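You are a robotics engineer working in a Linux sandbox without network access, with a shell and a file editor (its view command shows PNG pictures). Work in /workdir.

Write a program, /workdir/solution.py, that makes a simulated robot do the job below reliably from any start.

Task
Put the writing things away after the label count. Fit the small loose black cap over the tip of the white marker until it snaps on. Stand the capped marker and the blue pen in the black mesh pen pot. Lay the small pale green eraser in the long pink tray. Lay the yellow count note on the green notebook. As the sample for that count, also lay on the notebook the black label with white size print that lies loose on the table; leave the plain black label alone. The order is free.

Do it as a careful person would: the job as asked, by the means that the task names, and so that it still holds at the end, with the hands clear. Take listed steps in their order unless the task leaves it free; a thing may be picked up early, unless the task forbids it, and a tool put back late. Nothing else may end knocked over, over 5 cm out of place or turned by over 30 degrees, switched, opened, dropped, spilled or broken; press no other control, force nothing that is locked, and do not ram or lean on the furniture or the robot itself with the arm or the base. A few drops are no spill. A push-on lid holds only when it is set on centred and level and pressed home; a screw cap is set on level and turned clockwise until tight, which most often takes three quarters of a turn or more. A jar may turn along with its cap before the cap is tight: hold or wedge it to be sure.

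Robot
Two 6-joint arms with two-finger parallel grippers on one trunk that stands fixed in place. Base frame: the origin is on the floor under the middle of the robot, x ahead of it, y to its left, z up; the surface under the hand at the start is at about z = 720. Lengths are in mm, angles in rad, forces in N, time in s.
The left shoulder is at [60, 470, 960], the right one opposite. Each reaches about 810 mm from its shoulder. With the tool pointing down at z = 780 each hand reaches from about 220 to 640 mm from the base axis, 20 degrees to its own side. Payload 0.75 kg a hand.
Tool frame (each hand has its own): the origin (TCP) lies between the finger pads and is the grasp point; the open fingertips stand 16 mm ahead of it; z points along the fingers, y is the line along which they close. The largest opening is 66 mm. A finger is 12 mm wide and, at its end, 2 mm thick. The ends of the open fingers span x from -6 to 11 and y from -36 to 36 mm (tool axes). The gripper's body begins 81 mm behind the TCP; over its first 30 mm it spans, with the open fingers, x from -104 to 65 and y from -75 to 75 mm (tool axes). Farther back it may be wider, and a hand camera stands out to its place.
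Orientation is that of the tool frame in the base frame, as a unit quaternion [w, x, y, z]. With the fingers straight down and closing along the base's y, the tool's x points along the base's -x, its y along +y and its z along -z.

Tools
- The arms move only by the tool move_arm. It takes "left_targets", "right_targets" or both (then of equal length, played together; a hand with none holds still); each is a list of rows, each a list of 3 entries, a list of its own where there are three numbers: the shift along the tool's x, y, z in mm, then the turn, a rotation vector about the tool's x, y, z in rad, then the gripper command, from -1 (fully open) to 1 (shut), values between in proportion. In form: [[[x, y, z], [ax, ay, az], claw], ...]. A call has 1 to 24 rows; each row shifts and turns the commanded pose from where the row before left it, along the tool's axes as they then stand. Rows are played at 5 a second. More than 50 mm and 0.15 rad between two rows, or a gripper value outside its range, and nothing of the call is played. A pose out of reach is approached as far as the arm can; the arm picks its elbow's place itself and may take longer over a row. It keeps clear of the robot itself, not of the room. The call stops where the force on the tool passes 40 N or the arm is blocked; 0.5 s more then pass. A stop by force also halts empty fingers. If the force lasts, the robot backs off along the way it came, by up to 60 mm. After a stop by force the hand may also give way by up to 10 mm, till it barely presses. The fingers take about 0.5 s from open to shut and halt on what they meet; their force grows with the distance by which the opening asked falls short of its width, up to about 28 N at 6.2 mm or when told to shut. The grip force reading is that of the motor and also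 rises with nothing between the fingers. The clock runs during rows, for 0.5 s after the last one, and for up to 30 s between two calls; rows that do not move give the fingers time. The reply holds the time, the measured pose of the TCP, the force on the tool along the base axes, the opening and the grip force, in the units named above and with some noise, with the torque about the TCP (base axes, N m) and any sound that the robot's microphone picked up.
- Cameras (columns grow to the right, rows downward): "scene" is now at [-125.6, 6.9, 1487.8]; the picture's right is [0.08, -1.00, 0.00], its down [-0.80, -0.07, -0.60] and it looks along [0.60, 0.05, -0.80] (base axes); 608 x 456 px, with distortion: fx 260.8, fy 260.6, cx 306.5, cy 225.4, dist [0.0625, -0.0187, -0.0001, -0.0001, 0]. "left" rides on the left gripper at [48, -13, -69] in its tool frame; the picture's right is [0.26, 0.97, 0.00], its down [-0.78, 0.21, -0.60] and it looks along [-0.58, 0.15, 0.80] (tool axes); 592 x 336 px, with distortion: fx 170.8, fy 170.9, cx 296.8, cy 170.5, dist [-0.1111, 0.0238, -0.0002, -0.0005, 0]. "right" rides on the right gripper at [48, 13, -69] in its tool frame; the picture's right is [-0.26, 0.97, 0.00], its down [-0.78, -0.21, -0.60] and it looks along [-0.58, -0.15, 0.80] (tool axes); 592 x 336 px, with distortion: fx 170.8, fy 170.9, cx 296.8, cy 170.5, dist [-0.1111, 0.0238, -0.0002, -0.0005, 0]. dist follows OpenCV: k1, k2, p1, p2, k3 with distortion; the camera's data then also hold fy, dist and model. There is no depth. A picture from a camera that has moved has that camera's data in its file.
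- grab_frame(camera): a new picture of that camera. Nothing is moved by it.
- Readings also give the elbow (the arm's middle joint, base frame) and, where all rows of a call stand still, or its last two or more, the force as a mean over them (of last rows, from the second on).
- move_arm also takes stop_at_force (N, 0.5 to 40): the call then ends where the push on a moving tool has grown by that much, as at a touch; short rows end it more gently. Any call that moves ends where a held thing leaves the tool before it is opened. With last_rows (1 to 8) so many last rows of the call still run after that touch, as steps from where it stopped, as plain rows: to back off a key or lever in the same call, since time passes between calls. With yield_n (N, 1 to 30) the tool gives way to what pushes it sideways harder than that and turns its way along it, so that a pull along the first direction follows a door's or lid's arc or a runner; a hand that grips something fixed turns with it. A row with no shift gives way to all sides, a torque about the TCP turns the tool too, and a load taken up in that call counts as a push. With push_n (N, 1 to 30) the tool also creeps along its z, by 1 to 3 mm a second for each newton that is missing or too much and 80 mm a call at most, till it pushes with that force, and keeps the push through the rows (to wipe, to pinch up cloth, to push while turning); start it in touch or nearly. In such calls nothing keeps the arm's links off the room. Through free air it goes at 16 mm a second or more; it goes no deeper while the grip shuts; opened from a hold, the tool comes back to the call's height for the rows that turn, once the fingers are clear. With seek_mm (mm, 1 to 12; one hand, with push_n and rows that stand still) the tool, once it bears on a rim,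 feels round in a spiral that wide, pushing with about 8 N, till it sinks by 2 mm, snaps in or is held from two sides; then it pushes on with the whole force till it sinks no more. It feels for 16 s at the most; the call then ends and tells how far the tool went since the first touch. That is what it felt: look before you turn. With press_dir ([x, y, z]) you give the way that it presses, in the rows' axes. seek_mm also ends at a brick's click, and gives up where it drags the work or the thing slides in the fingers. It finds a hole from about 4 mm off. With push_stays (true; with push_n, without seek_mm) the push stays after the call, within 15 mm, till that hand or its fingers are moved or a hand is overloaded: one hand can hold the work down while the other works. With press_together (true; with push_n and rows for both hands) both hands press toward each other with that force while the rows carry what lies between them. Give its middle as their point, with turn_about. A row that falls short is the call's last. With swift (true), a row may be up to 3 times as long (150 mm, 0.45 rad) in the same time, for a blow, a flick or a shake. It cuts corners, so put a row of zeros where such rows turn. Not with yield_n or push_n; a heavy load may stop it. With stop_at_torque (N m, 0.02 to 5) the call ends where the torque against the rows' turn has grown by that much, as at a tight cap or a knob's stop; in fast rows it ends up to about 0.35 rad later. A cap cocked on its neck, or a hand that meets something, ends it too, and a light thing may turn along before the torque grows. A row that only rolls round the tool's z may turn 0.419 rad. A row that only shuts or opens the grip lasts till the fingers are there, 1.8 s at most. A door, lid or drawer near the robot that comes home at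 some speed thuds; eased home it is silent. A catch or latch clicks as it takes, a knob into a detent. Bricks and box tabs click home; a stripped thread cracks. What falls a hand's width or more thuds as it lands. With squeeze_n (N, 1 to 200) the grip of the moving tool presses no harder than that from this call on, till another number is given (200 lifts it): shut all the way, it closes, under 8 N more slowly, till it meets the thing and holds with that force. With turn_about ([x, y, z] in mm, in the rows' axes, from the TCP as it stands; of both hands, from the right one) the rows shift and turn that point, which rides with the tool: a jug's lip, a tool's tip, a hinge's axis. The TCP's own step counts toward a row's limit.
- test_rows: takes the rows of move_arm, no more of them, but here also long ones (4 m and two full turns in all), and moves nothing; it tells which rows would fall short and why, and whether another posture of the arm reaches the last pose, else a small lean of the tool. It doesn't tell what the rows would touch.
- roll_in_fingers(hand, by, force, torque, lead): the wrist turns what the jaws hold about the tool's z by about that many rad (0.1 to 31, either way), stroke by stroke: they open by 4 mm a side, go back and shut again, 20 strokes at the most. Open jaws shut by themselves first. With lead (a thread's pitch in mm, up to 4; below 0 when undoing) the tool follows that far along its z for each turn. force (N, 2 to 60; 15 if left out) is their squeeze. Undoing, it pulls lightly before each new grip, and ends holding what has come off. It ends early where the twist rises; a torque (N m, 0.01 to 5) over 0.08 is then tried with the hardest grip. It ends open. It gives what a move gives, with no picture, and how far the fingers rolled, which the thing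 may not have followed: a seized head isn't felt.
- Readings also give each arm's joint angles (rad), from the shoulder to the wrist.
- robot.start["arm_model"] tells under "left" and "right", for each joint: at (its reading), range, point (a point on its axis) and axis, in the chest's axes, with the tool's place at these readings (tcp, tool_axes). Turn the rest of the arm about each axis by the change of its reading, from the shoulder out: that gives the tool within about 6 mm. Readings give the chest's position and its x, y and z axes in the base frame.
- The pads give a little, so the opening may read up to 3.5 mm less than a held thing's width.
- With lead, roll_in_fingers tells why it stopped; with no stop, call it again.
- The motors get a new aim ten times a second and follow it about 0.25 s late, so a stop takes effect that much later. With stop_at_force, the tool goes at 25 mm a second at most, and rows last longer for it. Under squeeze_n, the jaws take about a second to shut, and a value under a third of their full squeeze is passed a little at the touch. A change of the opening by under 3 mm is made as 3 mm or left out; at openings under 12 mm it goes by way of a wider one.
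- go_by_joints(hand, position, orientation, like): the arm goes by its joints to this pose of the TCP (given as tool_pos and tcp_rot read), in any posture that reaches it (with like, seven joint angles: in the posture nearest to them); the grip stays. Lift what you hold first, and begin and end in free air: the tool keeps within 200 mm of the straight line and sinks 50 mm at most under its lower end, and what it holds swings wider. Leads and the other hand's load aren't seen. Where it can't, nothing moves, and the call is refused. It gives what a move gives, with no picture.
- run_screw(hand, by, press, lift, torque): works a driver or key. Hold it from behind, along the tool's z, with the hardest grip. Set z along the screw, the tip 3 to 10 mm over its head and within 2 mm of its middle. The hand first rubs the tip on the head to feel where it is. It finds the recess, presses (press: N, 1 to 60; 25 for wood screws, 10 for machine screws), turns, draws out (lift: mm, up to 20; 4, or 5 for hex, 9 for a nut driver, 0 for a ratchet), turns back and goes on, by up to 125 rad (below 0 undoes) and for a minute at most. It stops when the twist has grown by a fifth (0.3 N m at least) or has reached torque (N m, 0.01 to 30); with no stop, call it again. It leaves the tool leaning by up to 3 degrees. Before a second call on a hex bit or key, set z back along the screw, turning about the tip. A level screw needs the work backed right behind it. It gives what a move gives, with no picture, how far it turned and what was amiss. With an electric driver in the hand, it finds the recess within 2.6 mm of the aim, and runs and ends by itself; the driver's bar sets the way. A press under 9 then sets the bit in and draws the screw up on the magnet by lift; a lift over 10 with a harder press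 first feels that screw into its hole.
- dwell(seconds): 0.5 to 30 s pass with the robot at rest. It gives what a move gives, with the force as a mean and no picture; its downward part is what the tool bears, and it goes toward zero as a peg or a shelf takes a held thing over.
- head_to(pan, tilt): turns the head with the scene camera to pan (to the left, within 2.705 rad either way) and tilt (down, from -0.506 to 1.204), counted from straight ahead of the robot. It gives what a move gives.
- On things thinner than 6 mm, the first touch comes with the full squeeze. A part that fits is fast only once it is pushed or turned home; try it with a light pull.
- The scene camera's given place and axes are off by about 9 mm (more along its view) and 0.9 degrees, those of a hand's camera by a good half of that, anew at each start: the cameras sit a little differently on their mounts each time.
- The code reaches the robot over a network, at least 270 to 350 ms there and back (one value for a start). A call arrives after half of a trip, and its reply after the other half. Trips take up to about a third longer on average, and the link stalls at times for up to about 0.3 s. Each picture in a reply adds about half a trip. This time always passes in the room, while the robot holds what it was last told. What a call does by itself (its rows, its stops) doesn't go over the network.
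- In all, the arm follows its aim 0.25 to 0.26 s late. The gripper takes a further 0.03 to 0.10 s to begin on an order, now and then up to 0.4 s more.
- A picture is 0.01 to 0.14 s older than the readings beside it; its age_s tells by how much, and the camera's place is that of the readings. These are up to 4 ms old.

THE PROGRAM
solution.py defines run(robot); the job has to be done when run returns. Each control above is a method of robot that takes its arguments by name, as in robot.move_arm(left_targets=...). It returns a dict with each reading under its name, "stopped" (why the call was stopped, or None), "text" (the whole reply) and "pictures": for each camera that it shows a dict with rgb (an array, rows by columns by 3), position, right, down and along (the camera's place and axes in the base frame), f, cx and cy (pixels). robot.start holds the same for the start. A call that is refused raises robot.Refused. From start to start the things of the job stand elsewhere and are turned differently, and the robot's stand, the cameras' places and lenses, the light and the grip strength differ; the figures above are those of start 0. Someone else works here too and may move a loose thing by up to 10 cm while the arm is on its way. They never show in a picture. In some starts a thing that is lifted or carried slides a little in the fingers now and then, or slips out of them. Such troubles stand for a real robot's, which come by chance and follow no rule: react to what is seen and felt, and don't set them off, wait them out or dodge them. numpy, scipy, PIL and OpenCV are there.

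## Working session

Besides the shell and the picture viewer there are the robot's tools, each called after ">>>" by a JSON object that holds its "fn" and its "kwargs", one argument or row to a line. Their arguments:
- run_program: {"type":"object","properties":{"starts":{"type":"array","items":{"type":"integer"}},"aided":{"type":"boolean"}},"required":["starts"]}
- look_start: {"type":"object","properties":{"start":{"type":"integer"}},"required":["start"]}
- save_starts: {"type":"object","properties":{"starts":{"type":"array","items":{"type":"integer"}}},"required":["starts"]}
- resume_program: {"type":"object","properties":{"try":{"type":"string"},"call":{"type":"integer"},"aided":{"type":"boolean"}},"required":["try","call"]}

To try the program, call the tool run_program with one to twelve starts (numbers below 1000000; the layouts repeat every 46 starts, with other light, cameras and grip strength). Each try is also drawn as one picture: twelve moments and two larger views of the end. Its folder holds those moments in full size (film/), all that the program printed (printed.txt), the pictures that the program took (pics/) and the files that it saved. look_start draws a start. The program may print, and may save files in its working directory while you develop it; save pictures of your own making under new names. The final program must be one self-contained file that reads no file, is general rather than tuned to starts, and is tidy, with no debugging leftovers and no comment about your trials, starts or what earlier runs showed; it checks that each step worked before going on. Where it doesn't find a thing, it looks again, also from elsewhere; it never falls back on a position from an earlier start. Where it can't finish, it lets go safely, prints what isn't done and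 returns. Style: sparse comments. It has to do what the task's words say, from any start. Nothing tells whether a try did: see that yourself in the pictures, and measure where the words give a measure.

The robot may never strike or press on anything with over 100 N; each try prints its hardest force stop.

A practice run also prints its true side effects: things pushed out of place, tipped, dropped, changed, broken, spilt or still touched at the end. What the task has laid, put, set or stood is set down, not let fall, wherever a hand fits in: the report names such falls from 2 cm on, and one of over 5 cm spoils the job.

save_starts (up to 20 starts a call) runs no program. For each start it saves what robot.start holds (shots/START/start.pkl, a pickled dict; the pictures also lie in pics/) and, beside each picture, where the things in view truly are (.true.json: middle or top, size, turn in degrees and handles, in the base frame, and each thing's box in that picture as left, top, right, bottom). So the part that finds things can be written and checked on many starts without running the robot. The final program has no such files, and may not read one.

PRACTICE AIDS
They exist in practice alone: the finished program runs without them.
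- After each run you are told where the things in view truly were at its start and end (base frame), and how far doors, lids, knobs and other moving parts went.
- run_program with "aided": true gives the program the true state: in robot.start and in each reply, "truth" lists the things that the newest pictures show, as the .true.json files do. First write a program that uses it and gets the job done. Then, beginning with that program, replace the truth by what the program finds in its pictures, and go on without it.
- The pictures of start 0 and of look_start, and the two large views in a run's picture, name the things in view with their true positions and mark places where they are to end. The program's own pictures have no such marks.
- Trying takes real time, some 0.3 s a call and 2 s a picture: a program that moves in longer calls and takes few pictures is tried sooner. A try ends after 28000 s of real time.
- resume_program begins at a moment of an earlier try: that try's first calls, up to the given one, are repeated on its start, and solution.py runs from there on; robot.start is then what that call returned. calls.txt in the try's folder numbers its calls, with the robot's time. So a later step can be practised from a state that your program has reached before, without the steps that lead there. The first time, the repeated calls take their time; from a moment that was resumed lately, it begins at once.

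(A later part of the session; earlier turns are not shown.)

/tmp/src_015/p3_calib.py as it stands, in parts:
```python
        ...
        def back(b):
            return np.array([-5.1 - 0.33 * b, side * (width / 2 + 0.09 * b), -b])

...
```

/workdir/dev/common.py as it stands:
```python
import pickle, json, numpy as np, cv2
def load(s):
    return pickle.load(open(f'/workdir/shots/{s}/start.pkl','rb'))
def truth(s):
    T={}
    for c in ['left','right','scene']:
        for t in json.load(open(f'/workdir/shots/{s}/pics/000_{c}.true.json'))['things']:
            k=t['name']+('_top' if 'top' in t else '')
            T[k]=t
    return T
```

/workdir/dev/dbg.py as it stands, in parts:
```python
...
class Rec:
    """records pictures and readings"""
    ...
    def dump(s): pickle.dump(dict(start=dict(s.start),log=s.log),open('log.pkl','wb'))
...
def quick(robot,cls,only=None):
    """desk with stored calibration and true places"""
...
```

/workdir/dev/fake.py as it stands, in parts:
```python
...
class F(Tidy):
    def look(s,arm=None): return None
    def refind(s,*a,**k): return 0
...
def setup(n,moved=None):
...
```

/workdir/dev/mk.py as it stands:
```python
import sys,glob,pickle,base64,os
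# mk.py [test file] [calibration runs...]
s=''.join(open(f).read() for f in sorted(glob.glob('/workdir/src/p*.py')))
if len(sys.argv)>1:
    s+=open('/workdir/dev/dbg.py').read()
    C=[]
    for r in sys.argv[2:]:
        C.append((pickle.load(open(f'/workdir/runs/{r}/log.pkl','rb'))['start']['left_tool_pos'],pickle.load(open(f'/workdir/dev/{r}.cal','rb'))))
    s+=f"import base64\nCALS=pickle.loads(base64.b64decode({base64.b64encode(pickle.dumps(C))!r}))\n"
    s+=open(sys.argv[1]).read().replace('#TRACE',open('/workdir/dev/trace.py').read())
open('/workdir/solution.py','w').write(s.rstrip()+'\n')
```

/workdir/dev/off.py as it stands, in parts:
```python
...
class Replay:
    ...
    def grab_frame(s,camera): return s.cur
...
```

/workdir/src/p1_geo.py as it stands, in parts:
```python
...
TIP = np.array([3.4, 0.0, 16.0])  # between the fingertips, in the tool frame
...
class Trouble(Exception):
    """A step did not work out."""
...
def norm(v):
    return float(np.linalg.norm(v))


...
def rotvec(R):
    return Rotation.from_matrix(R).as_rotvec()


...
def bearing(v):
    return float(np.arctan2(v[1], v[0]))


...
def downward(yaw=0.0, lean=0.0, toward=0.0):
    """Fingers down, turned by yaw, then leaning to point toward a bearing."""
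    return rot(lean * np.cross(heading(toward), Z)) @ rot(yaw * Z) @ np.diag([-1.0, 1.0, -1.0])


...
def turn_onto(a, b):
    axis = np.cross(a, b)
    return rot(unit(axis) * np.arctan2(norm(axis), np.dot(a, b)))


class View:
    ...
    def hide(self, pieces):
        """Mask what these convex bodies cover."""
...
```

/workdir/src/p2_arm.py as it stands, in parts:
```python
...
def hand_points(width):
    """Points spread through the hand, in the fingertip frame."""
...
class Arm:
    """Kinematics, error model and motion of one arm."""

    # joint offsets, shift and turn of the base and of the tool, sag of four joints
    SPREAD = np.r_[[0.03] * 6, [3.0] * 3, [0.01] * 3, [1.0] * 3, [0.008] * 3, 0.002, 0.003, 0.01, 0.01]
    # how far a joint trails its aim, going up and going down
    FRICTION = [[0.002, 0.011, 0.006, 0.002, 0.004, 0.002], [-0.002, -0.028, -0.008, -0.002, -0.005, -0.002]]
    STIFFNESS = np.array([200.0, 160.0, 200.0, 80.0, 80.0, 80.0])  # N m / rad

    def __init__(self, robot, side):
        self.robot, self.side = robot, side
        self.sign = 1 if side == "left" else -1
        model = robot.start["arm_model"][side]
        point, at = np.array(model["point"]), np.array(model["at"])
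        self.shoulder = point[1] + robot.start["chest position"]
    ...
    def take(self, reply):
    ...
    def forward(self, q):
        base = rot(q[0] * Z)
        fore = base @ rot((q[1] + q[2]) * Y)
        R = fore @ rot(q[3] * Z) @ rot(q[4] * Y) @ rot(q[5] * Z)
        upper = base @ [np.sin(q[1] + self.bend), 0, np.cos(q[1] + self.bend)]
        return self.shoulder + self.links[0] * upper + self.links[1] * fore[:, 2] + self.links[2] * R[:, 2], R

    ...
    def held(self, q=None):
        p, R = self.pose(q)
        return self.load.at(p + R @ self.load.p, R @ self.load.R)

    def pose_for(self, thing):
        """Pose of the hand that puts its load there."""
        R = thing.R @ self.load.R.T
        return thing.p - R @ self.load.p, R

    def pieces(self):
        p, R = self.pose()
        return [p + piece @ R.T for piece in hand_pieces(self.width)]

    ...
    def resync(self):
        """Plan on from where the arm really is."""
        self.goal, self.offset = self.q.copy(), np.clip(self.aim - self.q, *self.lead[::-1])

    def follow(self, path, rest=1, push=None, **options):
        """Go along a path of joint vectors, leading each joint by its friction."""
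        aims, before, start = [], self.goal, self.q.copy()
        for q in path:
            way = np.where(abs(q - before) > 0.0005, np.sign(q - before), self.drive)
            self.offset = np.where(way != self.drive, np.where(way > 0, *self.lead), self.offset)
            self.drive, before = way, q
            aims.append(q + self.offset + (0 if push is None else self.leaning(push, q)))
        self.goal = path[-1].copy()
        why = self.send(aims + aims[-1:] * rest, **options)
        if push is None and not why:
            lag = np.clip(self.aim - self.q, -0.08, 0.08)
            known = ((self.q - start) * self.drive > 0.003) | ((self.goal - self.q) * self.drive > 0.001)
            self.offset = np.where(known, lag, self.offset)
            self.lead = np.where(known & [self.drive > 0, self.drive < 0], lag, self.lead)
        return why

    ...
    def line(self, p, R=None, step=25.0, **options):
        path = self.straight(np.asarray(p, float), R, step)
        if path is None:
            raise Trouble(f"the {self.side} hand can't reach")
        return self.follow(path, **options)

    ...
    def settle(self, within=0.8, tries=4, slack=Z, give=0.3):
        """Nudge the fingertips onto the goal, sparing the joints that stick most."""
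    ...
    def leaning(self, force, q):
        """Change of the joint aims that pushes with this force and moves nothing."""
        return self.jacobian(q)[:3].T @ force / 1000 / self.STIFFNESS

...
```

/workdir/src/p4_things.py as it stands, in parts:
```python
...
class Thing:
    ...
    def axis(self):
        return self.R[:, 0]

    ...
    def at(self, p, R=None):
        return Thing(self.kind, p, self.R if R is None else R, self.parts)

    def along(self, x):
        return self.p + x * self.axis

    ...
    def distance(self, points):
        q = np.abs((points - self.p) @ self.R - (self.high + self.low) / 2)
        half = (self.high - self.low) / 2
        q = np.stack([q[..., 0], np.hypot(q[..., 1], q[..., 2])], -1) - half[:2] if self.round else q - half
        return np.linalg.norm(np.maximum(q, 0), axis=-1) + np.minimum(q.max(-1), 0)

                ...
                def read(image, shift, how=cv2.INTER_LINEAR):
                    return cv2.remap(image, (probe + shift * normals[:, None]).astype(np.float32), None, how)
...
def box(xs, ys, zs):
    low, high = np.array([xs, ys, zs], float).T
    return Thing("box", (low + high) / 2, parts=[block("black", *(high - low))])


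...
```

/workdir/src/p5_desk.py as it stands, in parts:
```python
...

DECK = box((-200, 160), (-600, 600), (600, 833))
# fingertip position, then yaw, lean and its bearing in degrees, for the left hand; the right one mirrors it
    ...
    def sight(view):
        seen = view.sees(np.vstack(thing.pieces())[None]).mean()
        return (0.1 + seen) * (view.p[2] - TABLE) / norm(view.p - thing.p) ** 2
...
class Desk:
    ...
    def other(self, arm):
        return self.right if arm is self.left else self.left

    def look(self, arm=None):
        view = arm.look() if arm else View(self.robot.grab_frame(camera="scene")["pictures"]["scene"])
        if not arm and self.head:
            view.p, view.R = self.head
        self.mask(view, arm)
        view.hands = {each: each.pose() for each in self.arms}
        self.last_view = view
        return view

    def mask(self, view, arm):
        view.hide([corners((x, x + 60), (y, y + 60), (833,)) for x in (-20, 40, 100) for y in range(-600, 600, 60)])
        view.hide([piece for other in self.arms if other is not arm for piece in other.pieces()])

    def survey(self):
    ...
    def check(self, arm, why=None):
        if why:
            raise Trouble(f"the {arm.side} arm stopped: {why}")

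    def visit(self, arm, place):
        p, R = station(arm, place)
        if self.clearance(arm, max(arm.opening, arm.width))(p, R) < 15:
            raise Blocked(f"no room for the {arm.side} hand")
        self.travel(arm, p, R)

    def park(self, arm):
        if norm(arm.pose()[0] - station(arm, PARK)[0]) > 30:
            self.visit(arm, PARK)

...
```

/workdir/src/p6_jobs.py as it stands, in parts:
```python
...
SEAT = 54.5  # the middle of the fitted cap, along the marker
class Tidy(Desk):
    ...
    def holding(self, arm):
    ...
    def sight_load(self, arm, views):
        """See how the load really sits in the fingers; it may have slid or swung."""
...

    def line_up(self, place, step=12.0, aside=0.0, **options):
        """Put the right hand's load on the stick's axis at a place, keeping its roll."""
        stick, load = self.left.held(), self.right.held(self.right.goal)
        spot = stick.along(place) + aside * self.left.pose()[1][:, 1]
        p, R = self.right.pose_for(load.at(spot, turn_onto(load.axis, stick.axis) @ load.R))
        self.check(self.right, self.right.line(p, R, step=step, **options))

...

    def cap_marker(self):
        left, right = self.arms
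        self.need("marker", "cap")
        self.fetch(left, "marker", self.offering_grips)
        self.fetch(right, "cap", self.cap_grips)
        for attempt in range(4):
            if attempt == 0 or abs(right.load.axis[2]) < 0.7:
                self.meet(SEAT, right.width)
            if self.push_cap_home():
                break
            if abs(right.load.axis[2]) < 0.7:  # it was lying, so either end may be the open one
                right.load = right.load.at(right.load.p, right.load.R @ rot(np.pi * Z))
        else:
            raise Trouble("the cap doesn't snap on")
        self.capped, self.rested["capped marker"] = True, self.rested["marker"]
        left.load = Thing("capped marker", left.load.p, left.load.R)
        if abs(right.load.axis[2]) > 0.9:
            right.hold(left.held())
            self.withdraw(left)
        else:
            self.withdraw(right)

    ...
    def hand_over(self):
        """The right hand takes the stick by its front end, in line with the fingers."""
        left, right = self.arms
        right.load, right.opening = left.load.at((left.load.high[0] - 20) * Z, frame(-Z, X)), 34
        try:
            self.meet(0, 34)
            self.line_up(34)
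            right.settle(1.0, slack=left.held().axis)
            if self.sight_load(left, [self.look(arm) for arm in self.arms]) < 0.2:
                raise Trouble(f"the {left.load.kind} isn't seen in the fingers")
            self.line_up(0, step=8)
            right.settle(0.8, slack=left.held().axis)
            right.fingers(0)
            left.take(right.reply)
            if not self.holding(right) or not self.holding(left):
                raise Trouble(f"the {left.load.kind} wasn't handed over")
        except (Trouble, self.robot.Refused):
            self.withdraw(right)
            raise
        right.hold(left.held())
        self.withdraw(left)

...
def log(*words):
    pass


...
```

```bash
cd /workdir/dev && cat > x.py <<'E'
from off import *
import re
out=pickle.load(open('/workdir/runs/017_start11/out.pkl','rb'))
H=hand_points(33)
print(out[0][-1]); print(out[5][-1])
for y,z,yaw,lean,t in out:
    m=re.findall(r'row (\d)[^\n]*?(meet the robot\'s body|[a-z ]+); short by (\d+)',t)
    R=downward(np.radians(yaw),np.radians(lean),0)
    s=''
    for row,why,n in m:
        p=np.array([80+int(n),y,z]); P=p+H@R.T; d=DECK.distance(P); s+=f' r{row} {why[-12:]} x={p[0]} gap {d.min():.0f} at {H[d.argmin()]}'
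    print(y,z,yaw,lean,s or t[:150].replace('\n',' '))
E
python3 x.py
```

```text
left hand would fall short: row 2 (row 2: the arm would meet the robot's body; short by 156.0 mm and 0.0 rad; no clear posture reaches the last pose from here)
left hand would fall short: row 2 (row 2: the arm would meet the robot's body; short by 132.0 mm and 0.0 rad; no clear posture reaches the last pose from here)
100 724 0 0  r2 robot's body x=236 gap 14 at [ 62. -34. -72.]
100 724 0 20  r2 robot's body x=267 gap -5 at [  70.  -50. -135.]
100 724 0 -20  r2 robot's body x=197 gap 3 at [ 62. -34. -72.]
100 724 90 0  r2 robot's body x=251 gap 16 at [-107.   75.  -97.]
100 724 90 20 left hand would fall short: row 2 (row 2: joint 6 at its end (1 is at the shoulder); short by 264.0 mm and 0.017 rad; no clear posture reaches the las
100 724 90 -20  r2 robot's body x=212 gap 17 at [ 33.8  75.  -97. ]
100 724 180 0 left hand would fall short: row 1, 2 (row 1: joint 6 at its end (1 is at the shoulder); short by 59.0 mm and 0.925 rad; no clear posture reaches the l
100 724 180 20 left hand would fall short: row 1, 2 (row 1: joint 6 at its end (1 is at the shoulder); short by 71.0 mm and 1.1 rad; no clear posture reaches the las
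100 724 180 -20 left hand would fall short: row 1, 2 (row 1: joint 6 at its end (1 is at the shoulder); short by 52.0 mm and 0.838 rad; no clear posture reaches the l
100 724 -90 0  r2 robot's body x=251 gap 16 at [-107.  -75.  -97.]
100 724 -90 20  r2 robot's body x=286 gap 9 at [-107.  -75. -135.]
100 724 -90 -20  r2 robot's body x=210 gap 15 at [ 33.8 -75.  -97. ]
100 724 135 0 left hand would fall short: row 1, 2 (row 1: joint 6 at its end (1 is at the shoulder); short by 11.0 mm and 0.14 rad; no clear posture reaches the la
100 724 135 20 left hand would fall short: row 1, 2 (row 1: joint 6 at its end (1 is at the shoulder); short by 41.0 mm and 0.489 rad; no clear posture reaches the l
100 724 135 -20 left hand would fall short: row 2 (row 2: joint 6 at its end (1 is at the shoulder); short by 176.0 mm and 0.017 rad; no clear posture reaches the las
100 724 45 0  r2 robot's body x=236 gap -12 at [ 62.  75. -97.]
100 724 45 20  r2 robot's body x=272 gap -21 at [  62.    75.  -128.7]
100 724 45 -20  r2 robot's body x=210 gap 11 at [ 62.  34. -72.]
100 765 0 0  r2 robot's body x=199 gap 4 at [ 43.5 -34.  -72. ]
100 765 0 20  r2 robot's body x=253 gap 2 at [ 62. -34. -97.]
100 765 0 -20  r2 robot's body x=180 gap 15 at [ 43.5 -34.  -72. ]
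100 765 90 0  r2 robot's body x=235 gap 16 at [-24.9  58.5 -60. ]
100 765 90 20 left hand would fall short: row 2 (row 2: joint 6 at its end (1 is at the shoulder); short by 239.0 mm and 0.017 rad; no clear posture reaches the las
100 765 90 -20  r2 robot's body x=212 gap 18 at [-22.4  55.7 -52.5]
100 765 180 0 left hand would fall short: row 1, 2 (row 1: joint 6 at its end (1 is at the shoulder); short by 47.0 mm and 0.925 rad; no clear posture reaches the l
100 765 180 20 left hand would fall short: row 1, 2 (row 1: joint 6 at its end (1 is at the shoulder); short by 56.0 mm and 1.065 rad; no clear posture reaches the l
100 765 180 -20 left hand would fall short: row 1, 2 (row 1: joint 6 at its end (1 is at the shoulder); short by 42.0 mm and 0.838 rad; no clear posture reaches the l
100 765 -90 0  r2 robot's body x=235 gap 16 at [-24.9 -58.5 -60. ]
100 765 -90 20  r2 robot's body x=277 gap 12 at [-107.   -75.  -103.3]
100 765 -90 -20  r2 robot's body x=210 gap 16 at [-22.4 -55.7 -52.5]
100 765 135 0 left hand would fall short: row 1, 2 (row 1: joint 6 at its end (1 is at the shoulder); short by 9.0 mm and 0.14 rad; no clear posture reaches the las
100 765 135 20 left hand would fall short: row 1, 2 (row 1: joint 6 at its end (1 is at the shoulder); short by 31.0 mm and 0.436 rad; no clear posture reaches the l
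100 765 135 -20 left hand would fall short: row 2 (row 2: joint 6 at its end (1 is at the shoulder); short by 213.0 mm and 0.017 rad; no clear posture reaches the las
100 765 45 0  r2 robot's body x=233 gap 6 at [ 62.  34. -72.]
100 765 45 20  r2 robot's body x=263 gap -10 at [ 62.  75. -97.]
100 765 45 -20  r2 robot's body x=207 gap 17 at [ 16.1  55.7 -52.5]
250 724 0 0  r2 robot's body x=238 gap 16 at [ 62. -34. -72.]
250 724 0 20  r2 robot's body x=267 gap -5 at [  70.  -50. -135.]
250 724 0 -20  r2 robot's body x=197 gap 3 at [ 62. -34. -72.]
250 724 90 0  r2 robot's body x=251 gap 16 at [-107.   75.  -97.]
250 724 90 20 left hand would fall short: row 2 (row 2: joint 6 at its end (1 is at the shoulder); short by 301.0 mm and 0.017 rad; no clear posture reaches the las
250 724 90 -20  r2 robot's body x=212 gap 17 at [ 33.8  75.  -97. ]
250 724 180 0 left hand would fall short: row 1, 2 (row 1: joint 6 at its end (1 is at the shoulder); short by 50.0 mm and 0.733 rad; no clear posture reaches the l
250 724 180 20 left hand would fall short: row 1, 2 (row 1: joint 6 at its end (1 is at the shoulder); short by 64.0 mm and 0.925 rad; no clear posture reaches the l
250 724 180 -20 left hand would fall short: row 1, 2 (row 1: joint 6 at its end (1 is at the shoulder); short by 40.0 mm and 0.611 rad; no clear posture reaches the l
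250 724 -90 0  r2 robot's body x=251 gap 16 at [-107.  -75.  -97.]
250 724 -90 20  r2 robot's body x=286 gap 9 at [-107.  -75. -135.]
250 724 -90 -20  r2 robot's body x=210 gap 15 at [ 33.8 -75.  -97. ]
250 724 135 0 left hand would fall short: row 2 (row 2: joint 6 at its end (1 is at the shoulder); short by 201.0 mm and 0.017 rad; no clear posture reaches the las
250 724 135 20 left hand would fall short: row 1, 2 (row 1: joint 6 at its end (1 is at the shoulder); short by 38.0 mm and 0.401 rad; no clear posture reaches the l
250 724 135 -20  r2 robot's body x=212 gap 13 at [-50.7  75.  -97. ]
250 724 45 0  r2 robot's body x=238 gap -12 at [ 62.  75. -97.]
250 724 45 20  r2 robot's body x=272 gap -21 at [  62.    75.  -128.7]
250 724 45 -20  r2 robot's body x=210 gap 11 at [ 62.  34. -72.]
100 830 0 0  r2 robot's body x=180 gap 14 at [  6.7 -17.2  -7.5]
100 830 0 20  r2 robot's body x=181 gap 12 at [  8.2 -17.9 -15. ]
100 830 0 -20  r2 robot's body x=174 gap 9 at [  5.1 -16.5   0. ]
100 830 90 0 left hand would fall short: row 2 (row 2: joint 6 at its end (1 is at the shoulder); short by 9.0 mm and 0.0 rad; no clear posture reaches the last po
100 830 90 20 left hand would fall short: row 2 (row 2: joint 6 at its end (1 is at the shoulder); short by 198.0 mm and 0.017 rad; no clear posture reaches the las
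100 830 90 -20  r2 robot's body x=144 gap -0 at [ -5.1 -16.5   0. ]
100 830 180 0 left hand would fall short: row 1, 2 (row 1: joint 6 at its end (1 is at the shoulder); short by 30.0 mm and 0.925 rad; no clear posture reaches the l
100 830 180 20 left hand would fall short: row 1, 2 (row 1: joint 6 at its end (1 is at the shoulder); short by 35.0 mm and 1.047 rad; no clear posture reaches the l
100 830 180 -20 left hand would fall short: row 1, 2 (row 1: joint 6 at its end (1 is at the shoulder); short by 27.0 mm and 0.855 rad; no clear posture reaches the l
100 830 -90 0 every row is in reach
100 830 -90 20  r2 robot's body x=213 gap 18 at [-17.5 -41.5 -37.5]
100 830 -90 -20  r2 robot's body x=142 gap -2 at [-5.1 16.5  0. ]
100 830 135 0 left hand would fall short: row 1, 2 (row 1: joint 6 at its end (1 is at the shoulder); short by 6.0 mm and 0.14 rad; no clear posture reaches the las
100 830 135 20 left hand would fall short: row 1, 2 (row 1: joint 6 at its end (1 is at the shoulder); short by 18.0 mm and 0.401 rad; no clear posture reaches the l
100 830 135 -20 left hand would fall short: row 2 (row 2: joint 6 at its end (1 is at the shoulder); short by 275.0 mm and 0.017 rad; no clear posture reaches the las
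100 830 45 0  r2 robot's body x=196 gap 17 at [ 6.7 20.6 -7.5]
100 830 45 20  r2 robot's body x=210 gap 19 at [ 13.   41.5 -37.5]
100 830 45 -20  r2 robot's body x=158 gap -0 at [-5.1 16.5  0. ]
```

```bash
cd /workdir && cp -r src /tmp/src_017 && python3 - <<'E'
import re
def sub(f,a,b,n=1):
    s=open(f).read(); assert a in s,(f,a); open(f,'w').write(s.replace(a,b,n))
f='src/p2_arm.py'
sub(f,"""            self.lead = np.where(known & [self.drive > 0, self.drive < 0], lag, self.lead)
""","""            ways = np.array([self.drive > 0, self.drive < 0])
            self.lead = np.where(known & ways, lag, self.lead)
            self.lead[:, 3:] = np.where(known & ~ways, lag - self.drive * np.ptp(self.FRICTION, axis=0), self.lead)[:, 3:]
""")
sub(f,"[[0.002, 0.011, 0.006, 0.002, 0.004, 0.002], [-0.002, -0.028, -0.008, -0.002, -0.005, -0.002]]","[[0.002, 0.011, 0.006, 0.002, 0.003, 0.002], [-0.002, -0.028, -0.008, -0.002, -0.003, -0.002]]")
f='src/p5_desk.py'
sub(f,"DECK = box((-200, 160), (-600, 600), (600, 833))","DECK = box((-200, 181), (-600, 600), (600, 854))  # the robot's own, with the margin that it keeps")
sub(f,"""    def look(self, arm=None):
""","""    def look(self, arm=None, focus=None):
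        \"\"\"A picture in which the robot is masked; with a focus, only its parts that could hide that point.\"\"\"
""")
sub(f,"""        self.mask(view, arm)
        view.hands""","""        self.mask(view, arm, np.inf if focus is None else norm(focus - view.p) + 25)
        view.hands""")
sub(f,"    def mask(self, view, arm):","    def mask(self, view, arm, depth=np.inf):")
sub(f,"""        view.hide([piece for other in self.arms if other is not arm for piece in other.pieces()])""",
"""        view.hide([piece for other in self.arms if other is not arm for piece in other.pieces()
                   if norm(piece.mean(0) - view.p) < depth])""")
f='src/p6_jobs.py'
s=open(f).read()
a=s.index("    def line_up(self"); b=s.index("    def cap_marker(self)")
s=s[:a]+'''    def line_up(self, place, step=12.0, **options):
        """Put the right hand's load on the stick's axis at a place, keeping its roll."""
        stick, load = self.left.held(), self.right.held(self.right.goal)
        p, R = self.right.pose_for(load.at(stick.along(place), turn_onto(load.axis, stick.axis) @ load.R))
        self.check(self.right, self.right.line(p, R, step=step, **options))
        self.left.take(self.right.reply)

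    def apart(self):
        """Where the right hand's load is: along the stick, and off its axis."""
        stick, load = self.left.held(), self.right.held()
        offset = stick.R.T @ (load.along(load.low[0]) - stick.p)
        return offset[0] - load.low[0], norm(offset[1:])

    def look_between(self):
        """Both hands' pictures of the front end of the left hand's stick."""
        stick = self.left.held()
        return [self.look(arm, stick.along(stick.high[0])) for arm in self.arms]

    def press_together(self, force, neutral):
        rows = {}
        for arm, aim, sign in zip(self.arms, neutral, (1, -1)):
            aims = list(np.linspace(arm.aim, aim + arm.leaning(sign * force, aim), 4)[[1, 2, 3, 3]])
            rows[arm.side + "_targets"], arm.aim = arm.rows(aims, [arm.opening] * 4), aims[-1]
        reply = self.robot.move_arm(**rows)
        for arm in self.arms:
            arm.take(reply)
            if reply["stopped"]:
                arm.aim = arm.q.copy()
            arm.resync()
        self.check(self.right, reply["stopped"])

    def aim_cap(self):
        """Bring the cap's mouth before the marker's tip, by sight."""
        for k, place in enumerate(SEAT + np.array([48, 35, 34, 34, 34])):
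            self.line_up(place, step=8)
            self.right.settle(0.7, slack=self.left.held().axis)
            views = self.look_between()
            for arm in self.arms:
                if not self.holding(arm):
                    raise Trouble(f"the {arm.load.kind} slipped out")
                self.sight_load(arm, views)
            log("apart", self.apart())
            if k and self.apart()[1] < 1.2:
                break

    def push_cap_home(self):
        """Tells whether the cap snapped on. If not, it is drawn back."""
        left, right = self.arms
        right.snapped, axis = False, left.held().axis
        for place in SEAT + np.arange(29, 0, -3):
            self.line_up(place, step=3, push=0 * Z if place < SEAT + 15 else None)
            if place > SEAT + 15:
                right.settle(0.8, tries=2, slack=axis)
            log("in", place - SEAT, self.apart()[0] - SEAT, self.apart()[1], right.snapped)
            if right.snapped or self.apart()[0] > place + 10 or self.apart()[1] > 4.5:
                break
        else:
            neutral = [arm.aim.copy() for arm in self.arms]
            for force in range(4, 26, 3):
                depth = self.apart()[0] - SEAT
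                if right.snapped or depth < -7 or depth > 8 and force > 8:
                    break
                self.press_together(force * axis, neutral)
                log("push", force, self.apart()[0] - SEAT, self.apart()[1], right.snapped)
            self.press_together(2 * axis, neutral)
        if not right.snapped:
            before = self.apart()[0]
            self.line_up(before + 16, step=3, push=0 * Z)
            if self.apart()[0] - before > 5 and not right.snapped:
                self.line_up(SEAT + 60)
                return False
        return True

'''+s[b:]
s=s.replace("""            if self.push_cap_home():
""","""            self.aim_cap()
            if self.push_cap_home():
""")
s=s.replace("""            self.line_up(34)
            right.settle(1.0, slack=left.held().axis)
            if self.sight_load(left, [self.look(arm) for arm in self.arms]) < 0.2:
                raise Trouble(f"the {left.load.kind} isn't seen in the fingers")
""","""            for place in (44, 30):
                self.line_up(place)
                right.settle(1.0, slack=left.held().axis)
                self.sight_load(left, self.look_between())
""")
open(f,'w').write(s)
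E
cd dev && sed -i 's/def look(s,arm=None)/def look(s,arm=None,focus=None)/' fake.py && (OMP_NUM_THREADS=1 timeout 560 python3 fake.py $(seq 0 19) > /tmp/f0.txt 2>&1 & OMP_NUM_THREADS=1 timeout 560 python3 fake.py $(seq 20 39) > /tmp/f1.txt 2>&1; wait); cut -c1-220 /tmp/f0.txt /tmp/f1.txt
```

```text
0 r:eras0 eras! slide l:labe0 labe! r:mark0 lay-r l:mark10 r:cap0 capp! l:pen0 pen! slide l:note0 note!  [114, 1090] 6
1 r:eras10 eras! slide l:labe0 labe! l:mark21 r:cap8 capp! r:pen8 lay-r l:pen10 pen! l:note14 note!  [106, 953] 8
pen: the hands find no place to meet
2 r:eras10 eras! l:labe14 labe! l:mark21 r:cap0 capp! l:pen21 lay-l l:note0 note! l:pen10 pen!  [128, 1105] 9
3 r:eras31 eras! l:labe14 labe! l:mark21 r:cap0 capp! l:pen0 pen! l:note0 note!  [90, 853] 4
eraser: no room or reach for the right hand
eraser: no room or reach for the right hand
eraser: no room or reach for the right hand
eraser: no room or reach for the right hand
eraser: no room or reach for the right hand
4 slide l:labe14 labe! l:mark21 r:cap10 capp! r:pen30 lay-r l:pen0 pen! l:note0 note! LEFT eraser [106, 912] 19
5 r:eras0 eras! l:labe14 labe! l:mark21 r:cap0 capp! l:pen21 pen! l:note0 note!  [90, 901] 3
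6 r:eras20 eras! slide l:labe7 labe! r:mark20 lay-r l:mark0 r:cap0 capp! l:pen20 pen! slide l:note0 note!  [114, 1086] 7
7 r:eras20 eras! slide l:labe14 labe! r:mark0 lay-r l:mark0 r:cap0 capp! r:pen0 lay-r l:pen0 pen! slide l:note0 note!  [124, 1163] 7
8 r:eras8 eras! slide l:labe7 labe! r:mark0 lay-r l:mark0 r:cap8 capp! l:pen10 pen! slide l:note0 note!  [114, 1121] 7
9 r:eras8 eras! l:labe14 labe! l:mark21 r:cap0 capp! l:pen10 pen! l:note0 note!  [90, 847] 5
10 r:eras10 eras! slide l:labe0 labe! r:mark20 lay-r l:mark0 r:cap0 capp! l:pen0 pen! slide l:note0 note!  [114, 1085] 7
11 r:eras13 eras! slide slide l:labe14 labe! r:mark0 lay-r l:mark0 r:cap8 capp! r:pen0 lay-r l:pen0 pen! slide l:note0 note!  [130, 1158] 6
pen: the hands find no place to meet
12 r:eras30 eras! slide l:labe0 labe! l:mark21 r:cap0 capp! l:pen21 lay-l l:note14 note! l:pen0 pen!  [133, 1204] 10
13 r:eras20 eras! slide l:labe0 labe! r:mark0 lay-r l:mark0 r:cap0 capp! r:pen0 lay-r l:pen0 pen! slide l:note0 note!  [124, 1127] 6
14 r:eras10 eras! l:labe14 labe! l:mark21 r:cap8 capp! l:pen21 pen! l:note0 note!  [90, 866] 3
pen: the hands find no place to meet
15 r:eras10 eras! slide l:labe7 labe! r:mark0 lay-r l:mark0 r:cap0 capp! l:pen21 lay-l slide l:note0 note! l:pen0 pen!  [152, 1492] 12
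pen: the hands find no place to meet
16 r:eras20 eras! slide l:labe14 labe! r:mark0 lay-r l:mark10 r:cap0 capp! l:pen21 lay-l slide l:note0 note! l:pen10 pen!  [153, 1520] 15
17 r:eras8 eras! slide l:labe14 labe! l:mark21 r:cap0 capp! l:pen20 pen! l:note14 note!  [96, 863] 4
18 r:eras10 eras! slide l:labe7 labe! r:mark0 lay-r l:mark0 r:cap0 capp! l:pen21 pen! slide l:note0 note!  [114, 1085] 8
19 r:eras30 eras! slide l:labe0 labe! r:mark0 lay-r l:mark10 r:cap24 capp! l:pen10 pen! slide l:note0 note!  [115, 1169] 7
pen: no room or reach for the left hand
pen: no room or reach for the left hand
pen: no room or reach for the left hand
pen: no room or reach for the left hand
pen: no room or reach for the left hand
20 r:eras0 eras! slide l:labe7 labe! r:mark0 lay-r l:mark0 r:cap0 capp! slide l:note0 note! LEFT pen [103, 869] 14
21 r:eras20 eras! slide l:labe7 labe! r:mark0 lay-r l:mark0 r:cap0 capp! l:pen8 pen! slide l:note0 note!  [114, 1186] 6
22 r:eras8 eras! slide l:labe0 labe! r:mark0 lay-r l:mark0 r:cap0 capp! l:pen13 pen! slide l:note0 note!  [115, 1085] 8
23 r:eras8 lay-r r:eras0 eras! slide l:labe0 labe! l:mark21 r:cap0 capp! l:pen20 pen! l:note14 note!  [106, 929] 7
pen: the hands find no place to meet
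24 r:eras20 eras! slide l:labe14 labe! r:mark0 lay-r l:mark0 r:cap0 capp! l:pen21 lay-l slide l:note0 note! l:pen0 pen!  [151, 1455] 11
25 r:eras13 eras! slide l:labe0 labe! r:mark0 lay-r l:mark0 r:cap8 capp! l:pen8 pen! slide l:note0 note!  [114, 1114] 8
pen: no room or reach for the left hand
pen: no room or reach for the left hand
pen: no room or reach for the left hand
pen: no room or reach for the left hand
pen: no room or reach for the left hand
26 r:eras8 eras! slide l:labe0 labe! l:mark21 r:cap0 capp! l:note14 note! LEFT pen [85, 720] 13
27 r:eras20 eras! slide l:labe14 labe! r:mark0 lay-r l:mark10 r:cap0 capp! l:pen10 pen! slide l:note0 note!  [114, 1046] 6
eraser: no room or reach for the right hand
eraser: no room or reach for the right hand
eraser: no room or reach for the right hand
eraser: no room or reach for the right hand
eraser: no room or reach for the right hand
28 slide l:labe0 labe! l:mark21 r:cap0 capp! l:pen0 pen! l:note14 note! LEFT eraser [96, 805] 13
pen: the hands find no place to meet
29 r:eras10 eras! l:labe14 labe! l:mark21 r:cap8 capp! l:pen21 lay-l l:note0 note! l:pen10 pen!  [128, 1198] 11
30 r:eras10 eras! slide l:labe7 labe! r:mark0 lay-r l:mark0 r:cap0 capp! l:pen20 pen! slide l:note0 note!  [114, 1092] 6
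31 r:eras0 eras! slide l:labe0 labe! r:mark20 lay-r l:mark10 r:cap24 capp! l:pen0 pen! slide l:note0 note!  [114, 1107] 6
32 r:eras10 eras! slide l:labe0 labe! r:mark0 lay-r l:mark10 r:cap0 capp! l:pen0 pen! slide l:note0 note!  [114, 1160] 6
33 r:eras10 eras! slide l:labe0 labe! r:mark20 lay-r l:mark0 r:cap0 capp! l:pen10 pen! slide l:note0 note!  [114, 1123] 7
34 r:eras13 eras! slide l:labe7 labe! r:mark0 lay-r l:mark0 r:cap0 capp! l:pen0 pen! slide l:note0 note!  [114, 1112] 8
35 r:eras10 eras! slide l:labe0 labe! r:mark0 lay-r l:mark0 r:cap0 capp! l:pen20 pen! slide l:note0 note!  [114, 1049] 5
36 r:eras13 eras! slide l:labe0 labe! l:mark21 r:cap0 capp! r:pen31 lay-r l:pen10 pen! l:note14 note!  [106, 990] 7
37 r:eras8 eras! l:labe14 labe! l:mark21 r:cap0 capp! l:pen21 lay-l l:pen10 pen! l:note0 note!  [100, 879] 6
eraser: no room or reach for the right hand
eraser: no room or reach for the right hand
eraser: no room or reach for the right hand
eraser: no room or reach for the right hand
eraser: no room or reach for the right hand
38 l:labe14 labe! l:mark21 r:cap0 capp! l:pen0 pen! l:note0 note! LEFT eraser [89, 734] 11
pen: the hands find no place to meet
39 r:eras30 eras! slide l:labe7 labe! r:mark20 lay-r l:mark0 r:cap0 capp! l:pen21 lay-l slide l:note0 note! l:pen0 pen!  [151, 1431] 11
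```

```bash
cd /workdir/dev && cat > x.py <<'E'
from fake import *
for n in range(40):
    d=setup(n); T=d.things
    print(n,'near',int(d.near),*[f"{k} {T[k].p[:2].round().astype(int)} {np.degrees(bearing(T[k].axis)):.0f}" for k in('eraser','pen','pot','notebook','tray') if k in T],'cap',T['cap'].p[:2].round().astype(int))
E
python3 x.py
```

```text
0 near 230 eraser [ 372 -435] 3 pen [323  41] 8 pot [ 447 -298] 0 notebook [412 297] 27 tray [ 531 -348] 89 cap [ 339 -180]
1 near 180 eraser [ 288 -375] -33 pen [254 -47] 144 pot [ 291 -198] 0 notebook [293 278] -131 tray [ 470 -281] 84 cap [ 289 -130]
2 near 180 eraser [ 325 -122] -68 pen [250  70] 58 pot [ 373 -214] 0 notebook [376 254] 81 tray [ 475 -235] -90 cap [289 -80]
3 near 180 eraser [235 -88] -14 pen [309 166] 16 pot [ 348 -222] 0 notebook [373 316] 111 tray [ 468 -221] 89 cap [289 -80]
4 near 130 eraser [ 233 -240] 125 pen [225 -52] 0 pot [ 331 -185] 0 notebook [261 254] -80 tray [ 415 -316] 89 cap [ 239 -130]
5 near 180 eraser [341 -92] -161 pen [267  99] 126 pot [ 330 -260] 0 notebook [310 338] -76 tray [ 476 -235] -90 cap [289 -80]
6 near 230 eraser [ 454 -309] -6 pen [288  63] 130 pot [ 422 -239] 0 notebook [435 302] 24 tray [ 526 -285] -90 cap [ 339 -130]
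7 near 230 eraser [ 278 -220] -113 pen [398 -81] -2 pot [ 395 -335] 0 notebook [389 266] 53 tray [ 525 -335] -90 cap [ 339 -180]
8 near 230 eraser [ 366 -365] -156 pen [320 -37] -29 pot [ 391 -249] 0 notebook [436 301] -83 tray [ 517 -334] 86 cap [ 339 -180]
9 near 180 eraser [ 291 -114] -132 pen [371   0] -14 pot [ 340 -219] 0 notebook [289 330] -113 tray [ 476 -235] -90 cap [289 -80]
10 near 230 eraser [ 418 -355] 46 pen [411  97] 166 pot [ 393 -208] 0 notebook [355 285] 96 tray [ 536 -290] 89 cap [ 339 -130]
11 near 230 eraser [ 279 -431] -145 pen [ 368 -130] 173 pot [ 289 -277] 0 notebook [425 212] 10 tray [ 526 -335] -90 cap [ 339 -180]
12 near 180 eraser [ 358 -163] 76 pen [233  65] 26 pot [ 378 -244] 0 notebook [317 298] 156 tray [ 475 -285] -90 cap [ 289 -130]
13 near 230 eraser [ 280 -443] -68 pen [ 300 -142] 173 pot [ 330 -298] 0 notebook [329 233] -30 tray [ 526 -335] -90 cap [ 339 -180]
14 near 180 eraser [ 346 -282] -59 pen [270  31] -113 pot [ 357 -178] 0 notebook [332 342] -102 tray [ 475 -235] -90 cap [289 -80]
15 near 180 eraser [ 348 -198] 119 pen [256  -6] 23 pot [ 340 -300] 0 notebook [299 281] 46 tray [ 476 -335] -90 cap [ 289 -180]
16 near 180 eraser [ 349 -405] 104 pen [247 -59] -1 pot [ 382 -324] 0 notebook [353 130] -13 tray [ 475 -335] -90 cap [ 289 -180]
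17 near 180 eraser [ 283 -349] 176 pen [311 -38] -83 pot [ 357 -272] 0 notebook [293 309] -65 tray [ 476 -285] -90 cap [ 289 -130]
18 near 230 eraser [ 263 -398] 9 pen [262 -37] -120 pot [ 432 -229] 0 notebook [313 174] 151 tray [ 525 -335] -90 cap [ 339 -180]
19 near 230 eraser [ 258 -342] -49 pen [294  31] -37 pot [ 304 -265] 0 notebook [469 164] 6 tray [ 525 -335] -90 cap [ 339 -180]
20 near 180 eraser [ 337 -189] 119 pen [ 227 -117] -83 pot [ 314 -339] 0 notebook [302 180] -172 tray [ 476 -335] -90 cap [ 289 -180]
21 near 230 eraser [ 374 -360] -81 pen [307 -52] -23 pot [ 415 -271] 0 notebook [358 293] -44 tray [ 526 -335] -90 cap [ 339 -180]
22 near 230 eraser [ 260 -298] -175 pen [ 321 -102] 148 pot [ 425 -241] 0 notebook [419 203] 37 tray [ 526 -335] -90 cap [ 339 -180]
23 near 180 eraser [ 269 -253] 165 pen [254  13] -167 pot [ 368 -234] 0 notebook [331 239] 163 tray [ 476 -285] -90 cap [ 289 -130]
24 near 230 eraser [ 340 -467] -63 pen [272 -71] 60 pot [ 426 -382] 0 notebook [431 221] -154 tray [ 526 -335] -90 cap [ 339 -180]
25 near 230 eraser [ 286 -281] 145 pen [260 -64] 92 pot [ 401 -233] 0 notebook [409 311] -129 tray [ 525 -335] -90 cap [ 339 -180]
26 near 180 eraser [ 399 -319] 35 pen [226   5] 108 pot [ 272 -273] 0 notebook [344 204] 101 tray [ 475 -285] -90 cap [ 289 -130]
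27 near 230 eraser [ 277 -413] -79 pen [300 -37] -148 pot [ 423 -324] 0 notebook [426 265] 146 tray [ 525 -335] -90 cap [ 339 -180]
28 near 180 eraser [ 251 -186] -140 pen [356  83] 160 pot [ 352 -221] 0 notebook [308 279] 46 tray [ 475 -285] -90 cap [ 289 -130]
29 near 180 eraser [ 304 -329] 65 pen [238  44] 9 pot [ 370 -126] 0 notebook [340 293] -4 tray [ 472 -199] 89 cap [289 -80]
30 near 230 eraser [ 454 -336] 178 pen [293  16] -123 pot [ 348 -334] 0 notebook [352 268] 34 tray [ 526 -335] -90 cap [ 339 -180]
31 near 230 eraser [ 330 -357] 92 pen [338  57] 170 pot [ 308 -218] 0 notebook [355 244] 111 tray [ 526 -285] -90 cap [ 339 -130]
32 near 230 eraser [ 285 -395] 2 pen [312  28] 165 pot [ 420 -295] 0 notebook [369 197] -132 tray [ 525 -335] -90 cap [ 339 -180]
33 near 230 eraser [ 324 -223] -176 pen [456  58] -4 pot [ 410 -243] 0 notebook [402 228] -120 tray [ 504 -259] 92 cap [ 339 -130]
34 near 180 eraser [ 421 -300] 144 pen [315  53] -171 pot [ 392 -216] 0 notebook [359 237] 171 tray [ 475 -335] -90 cap [ 289 -180]
35 near 230 eraser [ 252 -306] 17 pen [281  24] -155 pot [ 434 -320] 0 notebook [355 214] -5 tray [ 534 -292] -91 cap [ 339 -180]
36 near 180 eraser [ 278 -294] 63 pen [224 -23] -38 pot [ 364 -231] 0 notebook [350 361] 11 tray [ 475 -285] -90 cap [ 289 -130]
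37 near 180 eraser [ 281 -279] -20 pen [253  53] 115 pot [ 391 -246] 0 notebook [320 327] -10 tray [ 475 -235] -90 cap [289 -80]
38 near 180 eraser [ 238 -343] -27 pen [308  98] -175 pot [ 320 -294] 0 notebook [328 332] -160 tray [ 475 -235] -90 cap [289 -80]
39 near 230 eraser [ 337 -215] -106 pen [269 -39] 44 pot [ 423 -269] 0 notebook [402 334] 158 tray [ 526 -285] -90 cap [ 339 -130]
```

```bash
cd /workdir && cat > dev/t.py <<'E'
import re
def run(robot):
    d=quick(Rec(robot),Tidy); a=d.left
    d.park(d.right); out=[]
    for y,yaws,y0 in((100,range(-150,121,15),-30),(330,(120,135,150,165),100),(100,(-165,-180,-195),-110)):
      d.visit(a,(400,y,900,y0,0,0))
      for yaw in yaws:
        for z in(790,760,745,730,715,700,680,650):
            R=downward(np.radians(yaw),0,0); p=np.array([400.,y,z])
            p0,R0=a.forward(a.aim)
            rows=[[(R0.T@(p-R@TIP-p0)).tolist(),rotvec(R0.T@R).tolist(),0],[(R.T@[-320,0,0]).tolist(),[0,0,0],0]]
            t=robot.test_rows(left_targets=rows)['text']; out.append((y,z,yaw,t))
    pickle.dump(out,open('out.pkl','wb'))
    d.visit(a,(380,60,900,0,0,0)); d.visit(d.right,(400,-250*-1,860,0,0,0))
    for yaw in (0,60,120,-90):
        d.visit(a,(380,60,900,yaw,0,0)); robot.grab_frame(camera='scene')
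E
python3 dev/mk.py dev/t.py 005_start{0,1,4,9,11,16}; ls runs/015_start1 runs/015_start1/film
```

```text
runs/015_start1:
cal.pkl
calls.txt
dbg.txt
film
film.png
log.pkl
pics
printed.txt
solution.py

runs/015_start1/film:
00_0s.png
01_80s.png
02_164s.png
03_315s.png
04_579s.png
05_751s.png
06_927s.png
07_1058s.png
08_1439s.png
09_1807s.png
10_1924s.png
11_2026s.png
```

>>> {"fn": "run_program", "kwargs": {
  "starts": [11],
  "aided": true
}}

```text
start 11: the program crashed; ended at 116 s after 220 calls; force stops 0; side effects: none; picture: runs/018_start11/film.png
truly, at the start (base frame, mm): marker pen middle [464.0, -51.0, 727.0], turned -90.0 degrees; pen pot top [289.0, -277.0, 724.0], turned 14.0 degrees; pen middle [368.0, -130.0, 725.0], turned -7.0 degrees; eraser middle [279.0, -431.0, 723.0], turned -145.0 degrees; pen tray top [526.0, -335.0, 724.0], turned -90.0 degrees; count note middle [500.0, -40.0, 720.0], its own corners [[471.0, -27.0, 721.0], [486.0, -68.0, 720.0], [529.0, -53.0, 721.0], [515.0, -12.0, 721.0]], 100% lying open; notebook middle [425.0, 212.0, 726.0], turned 10.0 degrees; lone size label middle [460.0, -150.0, 721.0], its own corners [[446.0, -148.0, 721.0], [451.0, -161.0, 721.0], [474.0, -152.0, 721.0], [469.0, -139.0, 721.0]], 100% lying open; pen pot middle [289.0, -277.0, 769.0], turned 14.0 degrees; long pink tray middle [526.0, -335.0, 725.0], turned -90.0 degrees; marker cap middle [339.0, -180.0, 736.0], turned -90.0 degrees; filled mailing bag middle [620.0, -513.0, 765.0]; tape tag middle [583.0, -140.0, 721.0], turned -72.0 degrees; xxxl size label middle [592.0, 82.0, 728.0], its own corners [[598.0, 94.0, 730.0], [586.0, 94.0, 725.0], [585.0, 70.0, 726.0], [598.0, 70.0, 733.0]], 100% lying open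; xxxl size label middle [598.0, 74.0, 729.0], its own corners [[594.0, 87.0, 727.0], [607.0, 85.0, 731.0], [603.0, 61.0, 731.0], [590.0, 63.0, 728.0]], 100% lying open; xxxl size label middle [606.0, 65.0, 727.0], its own corners [[615.0, 76.0, 728.0], [602.0, 78.0, 726.0], [597.0, 55.0, 726.0], [610.0, 52.0, 727.0]], 100% lying open
truly, at the end (base frame, mm): marker pen middle [464.0, -51.0, 727.0], turned -90.0 degrees; pen pot top [289.0, -277.0, 724.0], turned 14.0 degrees; pen middle [368.0, -130.0, 725.0], turned -7.0 degrees; eraser middle [279.0, -431.0, 723.0], turned -145.0 degrees; pen tray top [526.0, -335.0, 724.0], turned -90.0 degrees; count note middle [500.0, -40.0, 720.0], its own corners [[471.0, -27.0, 721.0], [486.0, -68.0, 720.0], [529.0, -53.0, 721.0], [515.0, -12.0, 721.0]], 100% lying open; notebook middle [425.0, 212.0, 726.0], turned 10.0 degrees; lone size label middle [460.0, -150.0, 721.0], its own corners [[446.0, -148.0, 721.0], [451.0, -161.0, 721.0], [474.0, -152.0, 721.0], [469.0, -139.0, 721.0]], 100% lying open; pen pot middle [289.0, -277.0, 769.0], turned 14.0 degrees; marker cap middle [339.0, -180.0, 736.0], turned -90.0 degrees; long pink tray middle [526.0, -335.0, 725.0], turned -90.0 degrees; tape tag middle [583.0, -140.0, 721.0], turned -72.0 degrees; xxxl size label middle [592.0, 82.0, 728.0], its own corners [[598.0, 94.0, 730.0], [586.0, 94.0, 725.0], [585.0, 70.0, 726.0], [598.0, 70.0, 733.0]], 100% lying open; square number 8 tub middle [649.0, 107.0, 756.0], turned -90.0 degrees; number 7 tub middle [728.0, -184.0, 742.0], turned -101.0 degrees; filled mailing bag middle [620.0, -513.0, 765.0]
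Traceback (most recent call last):
  File "solution.py", line 1788, in run
    d.visit(a,(380,60,900,yaw,0,0)); robot.grab_frame(camera='scene')
    ~~~~~~~^^^^^^^^^^^^^^^^^^^^^^^^
  File "solution.py", line 1045, in visit
    self.travel(arm, p, R)
    ~~~~~~~~~~~^^^^^^^^^^^
  File "solution.py", line 1011, in travel
    raise Blocked(f"the {arm.side} hand can't reach")
<run_path>.Blocked: the left hand can't reach
```

```bash
cd /workdir/dev && cat > x.py <<'E'
from off import *
import re
out=pickle.load(open('/workdir/runs/018_start11/out.pkl','rb'))
H=hand_points(33); D=box((-200,160),(-600,600),(600,833))
rows={}
for y,z,yaw,t in out:
    m=re.findall(r'row 2: the arm would meet the robot\'s body; short by (\d+)',t)
    R=downward(np.radians(yaw),0,0)
    if m and 'row 1' not in t:
        p=np.array([80+int(m[0]),y,z]); P=p+H@R.T; s=f'{p[0]-175:4d}/{D.distance(P).min()-15:3.0f}'
    else: s='    -   '
    rows.setdefault((y,yaw),[]).append(s)
print('level',[833-z for z in(790,760,745,730,715,700,680,650)])
for k,v in rows.items(): print(k,np.round(downward(np.radians(k[1])).T@[-1,0,0],2)[:2].tolist(),'\t',*v)
E
python3 x.py; ls ../runs/018_start11/pics ../runs/018_start11/film
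```

```text
level [43, 73, 88, 103, 118, 133, 153, 183]
(100, -150) [-0.87, -0.5] 	   42/ -2   54/ -1   55/ -6   55/-21   77/-36  105/-25  110/-20  108/-22
(100, -135) [-0.71, -0.71] 	   46/ -5   60/ -2   62/ -6   66/-21   69/-36   90/-39   95/-34   95/-34
(100, -120) [-0.5, -0.87] 	   52/ -4   64/ -1   66/ -6   75/-21   75/-36   77/-41   77/-41   75/-43
(100, -105) [-0.26, -0.97] 	   54/ -2   66/  2   67/ -6   80/-20   80/-20   80/-20   80/-20   80/-20
(100, -90) [0.0, -1.0] 	   52/ -1   61/  2   61/ -6   76/  1   76/  1   76/  1   76/  1   75/  0
(100, -75) [0.26, -0.97] 	   54/ -1   65/  4   65/ -6   75/-13   77/-11   77/-11   77/-11   75/-13
(100, -60) [0.5, -0.87] 	   51/ -2   63/  2   65/ -6   71/-21   72/-24   72/-24   72/-24   71/-25
(100, -45) [0.71, -0.71] 	   46/ -2   60/ -8   60/ -8   62/-21   62/-35   62/-35   62/-35   62/-35
(100, -30) [0.87, -0.5] 	   37/ -2   51/-16   51/-20   60/-21   61/-30   61/-30   61/-30   48/-43
(100, -15) [0.97, -0.26] 	   25/ -3   39/-16   39/-30   62/-17   64/-15   62/-17   62/-19   32/-49
(100, 0) [1.0, 0.0] 	   14/ -0   25/-16   25/-31   61/ -1   62/  0   62/ -8   62/ -8   28/-42
(100, 15) [0.97, 0.26] 	   27/ -1   40/-16   40/-29   55/-21   56/-23   56/-23   56/-25   31/-50
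(100, 30) [0.87, 0.5] 	   38/ -1   52/-16   52/-19   51/-21   51/-36   51/-40   49/-42   46/-45
(100, 45) [0.71, 0.71] 	   46/ -2   59/ -9   59/ -9   62/-21   62/-35   62/-35   62/-35   61/-36
(100, 60) [0.5, 0.87] 	   51/ -2   66/  5   66/ -6   73/-21   73/-23   73/-23   73/-23   71/-25
(100, 75) [0.26, 0.97] 	   50/ -5   63/  2   63/ -6   75/-13   75/-13   74/-14   74/-14   73/-15
(100, 90) [0.0, 1.0] 	   49/ -4   58/ -0   60/ -6   74/ -1   74/ -1   74/ -1   74/ -1   74/ -1
(100, 105) [-0.26, 0.97] 	   54/ -2   66/  2   66/ -6   79/-21   79/-21   79/-21   79/-21   79/-21
(100, 120) [-0.5, 0.87] 	     -        -        -        -        -        -        -        -   
(330, 120) [-0.5, 0.87] 	   57/  1   67/  2   67/ -6   77/-21   78/-36   78/-40   78/-40     -   
(330, 135) [-0.71, 0.71] 	   54/  2   64/  2   68/ -6   71/-21   91/-36   97/-32   97/-32   96/-33
(330, 150) [-0.87, 0.5] 	     -        -        -        -     111/-19  111/-19  111/-19  111/-19
(330, 165) [-0.97, 0.26] 	     -        -        -        -        -        -        -        -   
(100, -165) [-0.97, -0.26] 	   32/ -1   45/  1   45/ -6   45/-21  109/-14  115/ -8  118/ -5  118/ -5
(100, -180) [-1.0, -0.0] 	   21/  1   32/  2   32/ -6   32/-21  108/  1  115/  8  119/ 12  118/ 11
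(100, -195) [-0.97, 0.26] 	   30/ -3   42/ -2   44/ -6   44/-21  107/-16  116/ -7  119/ -4  119/ -4
../runs/018_start11/film:
00_0s.png
01_12s.png
02_22s.png
03_32s.png
04_42s.png
05_53s.png
06_68s.png
07_78s.png
08_92s.png
09_104s.png
10_111s.png
11_116s.png

../runs/018_start11/pics:
000_left.json
000_left.png
000_right.json
000_right.png
000_scene.json
000_scene.png
237_scene.json
237_scene.png
239_scene.json
239_scene.png
```

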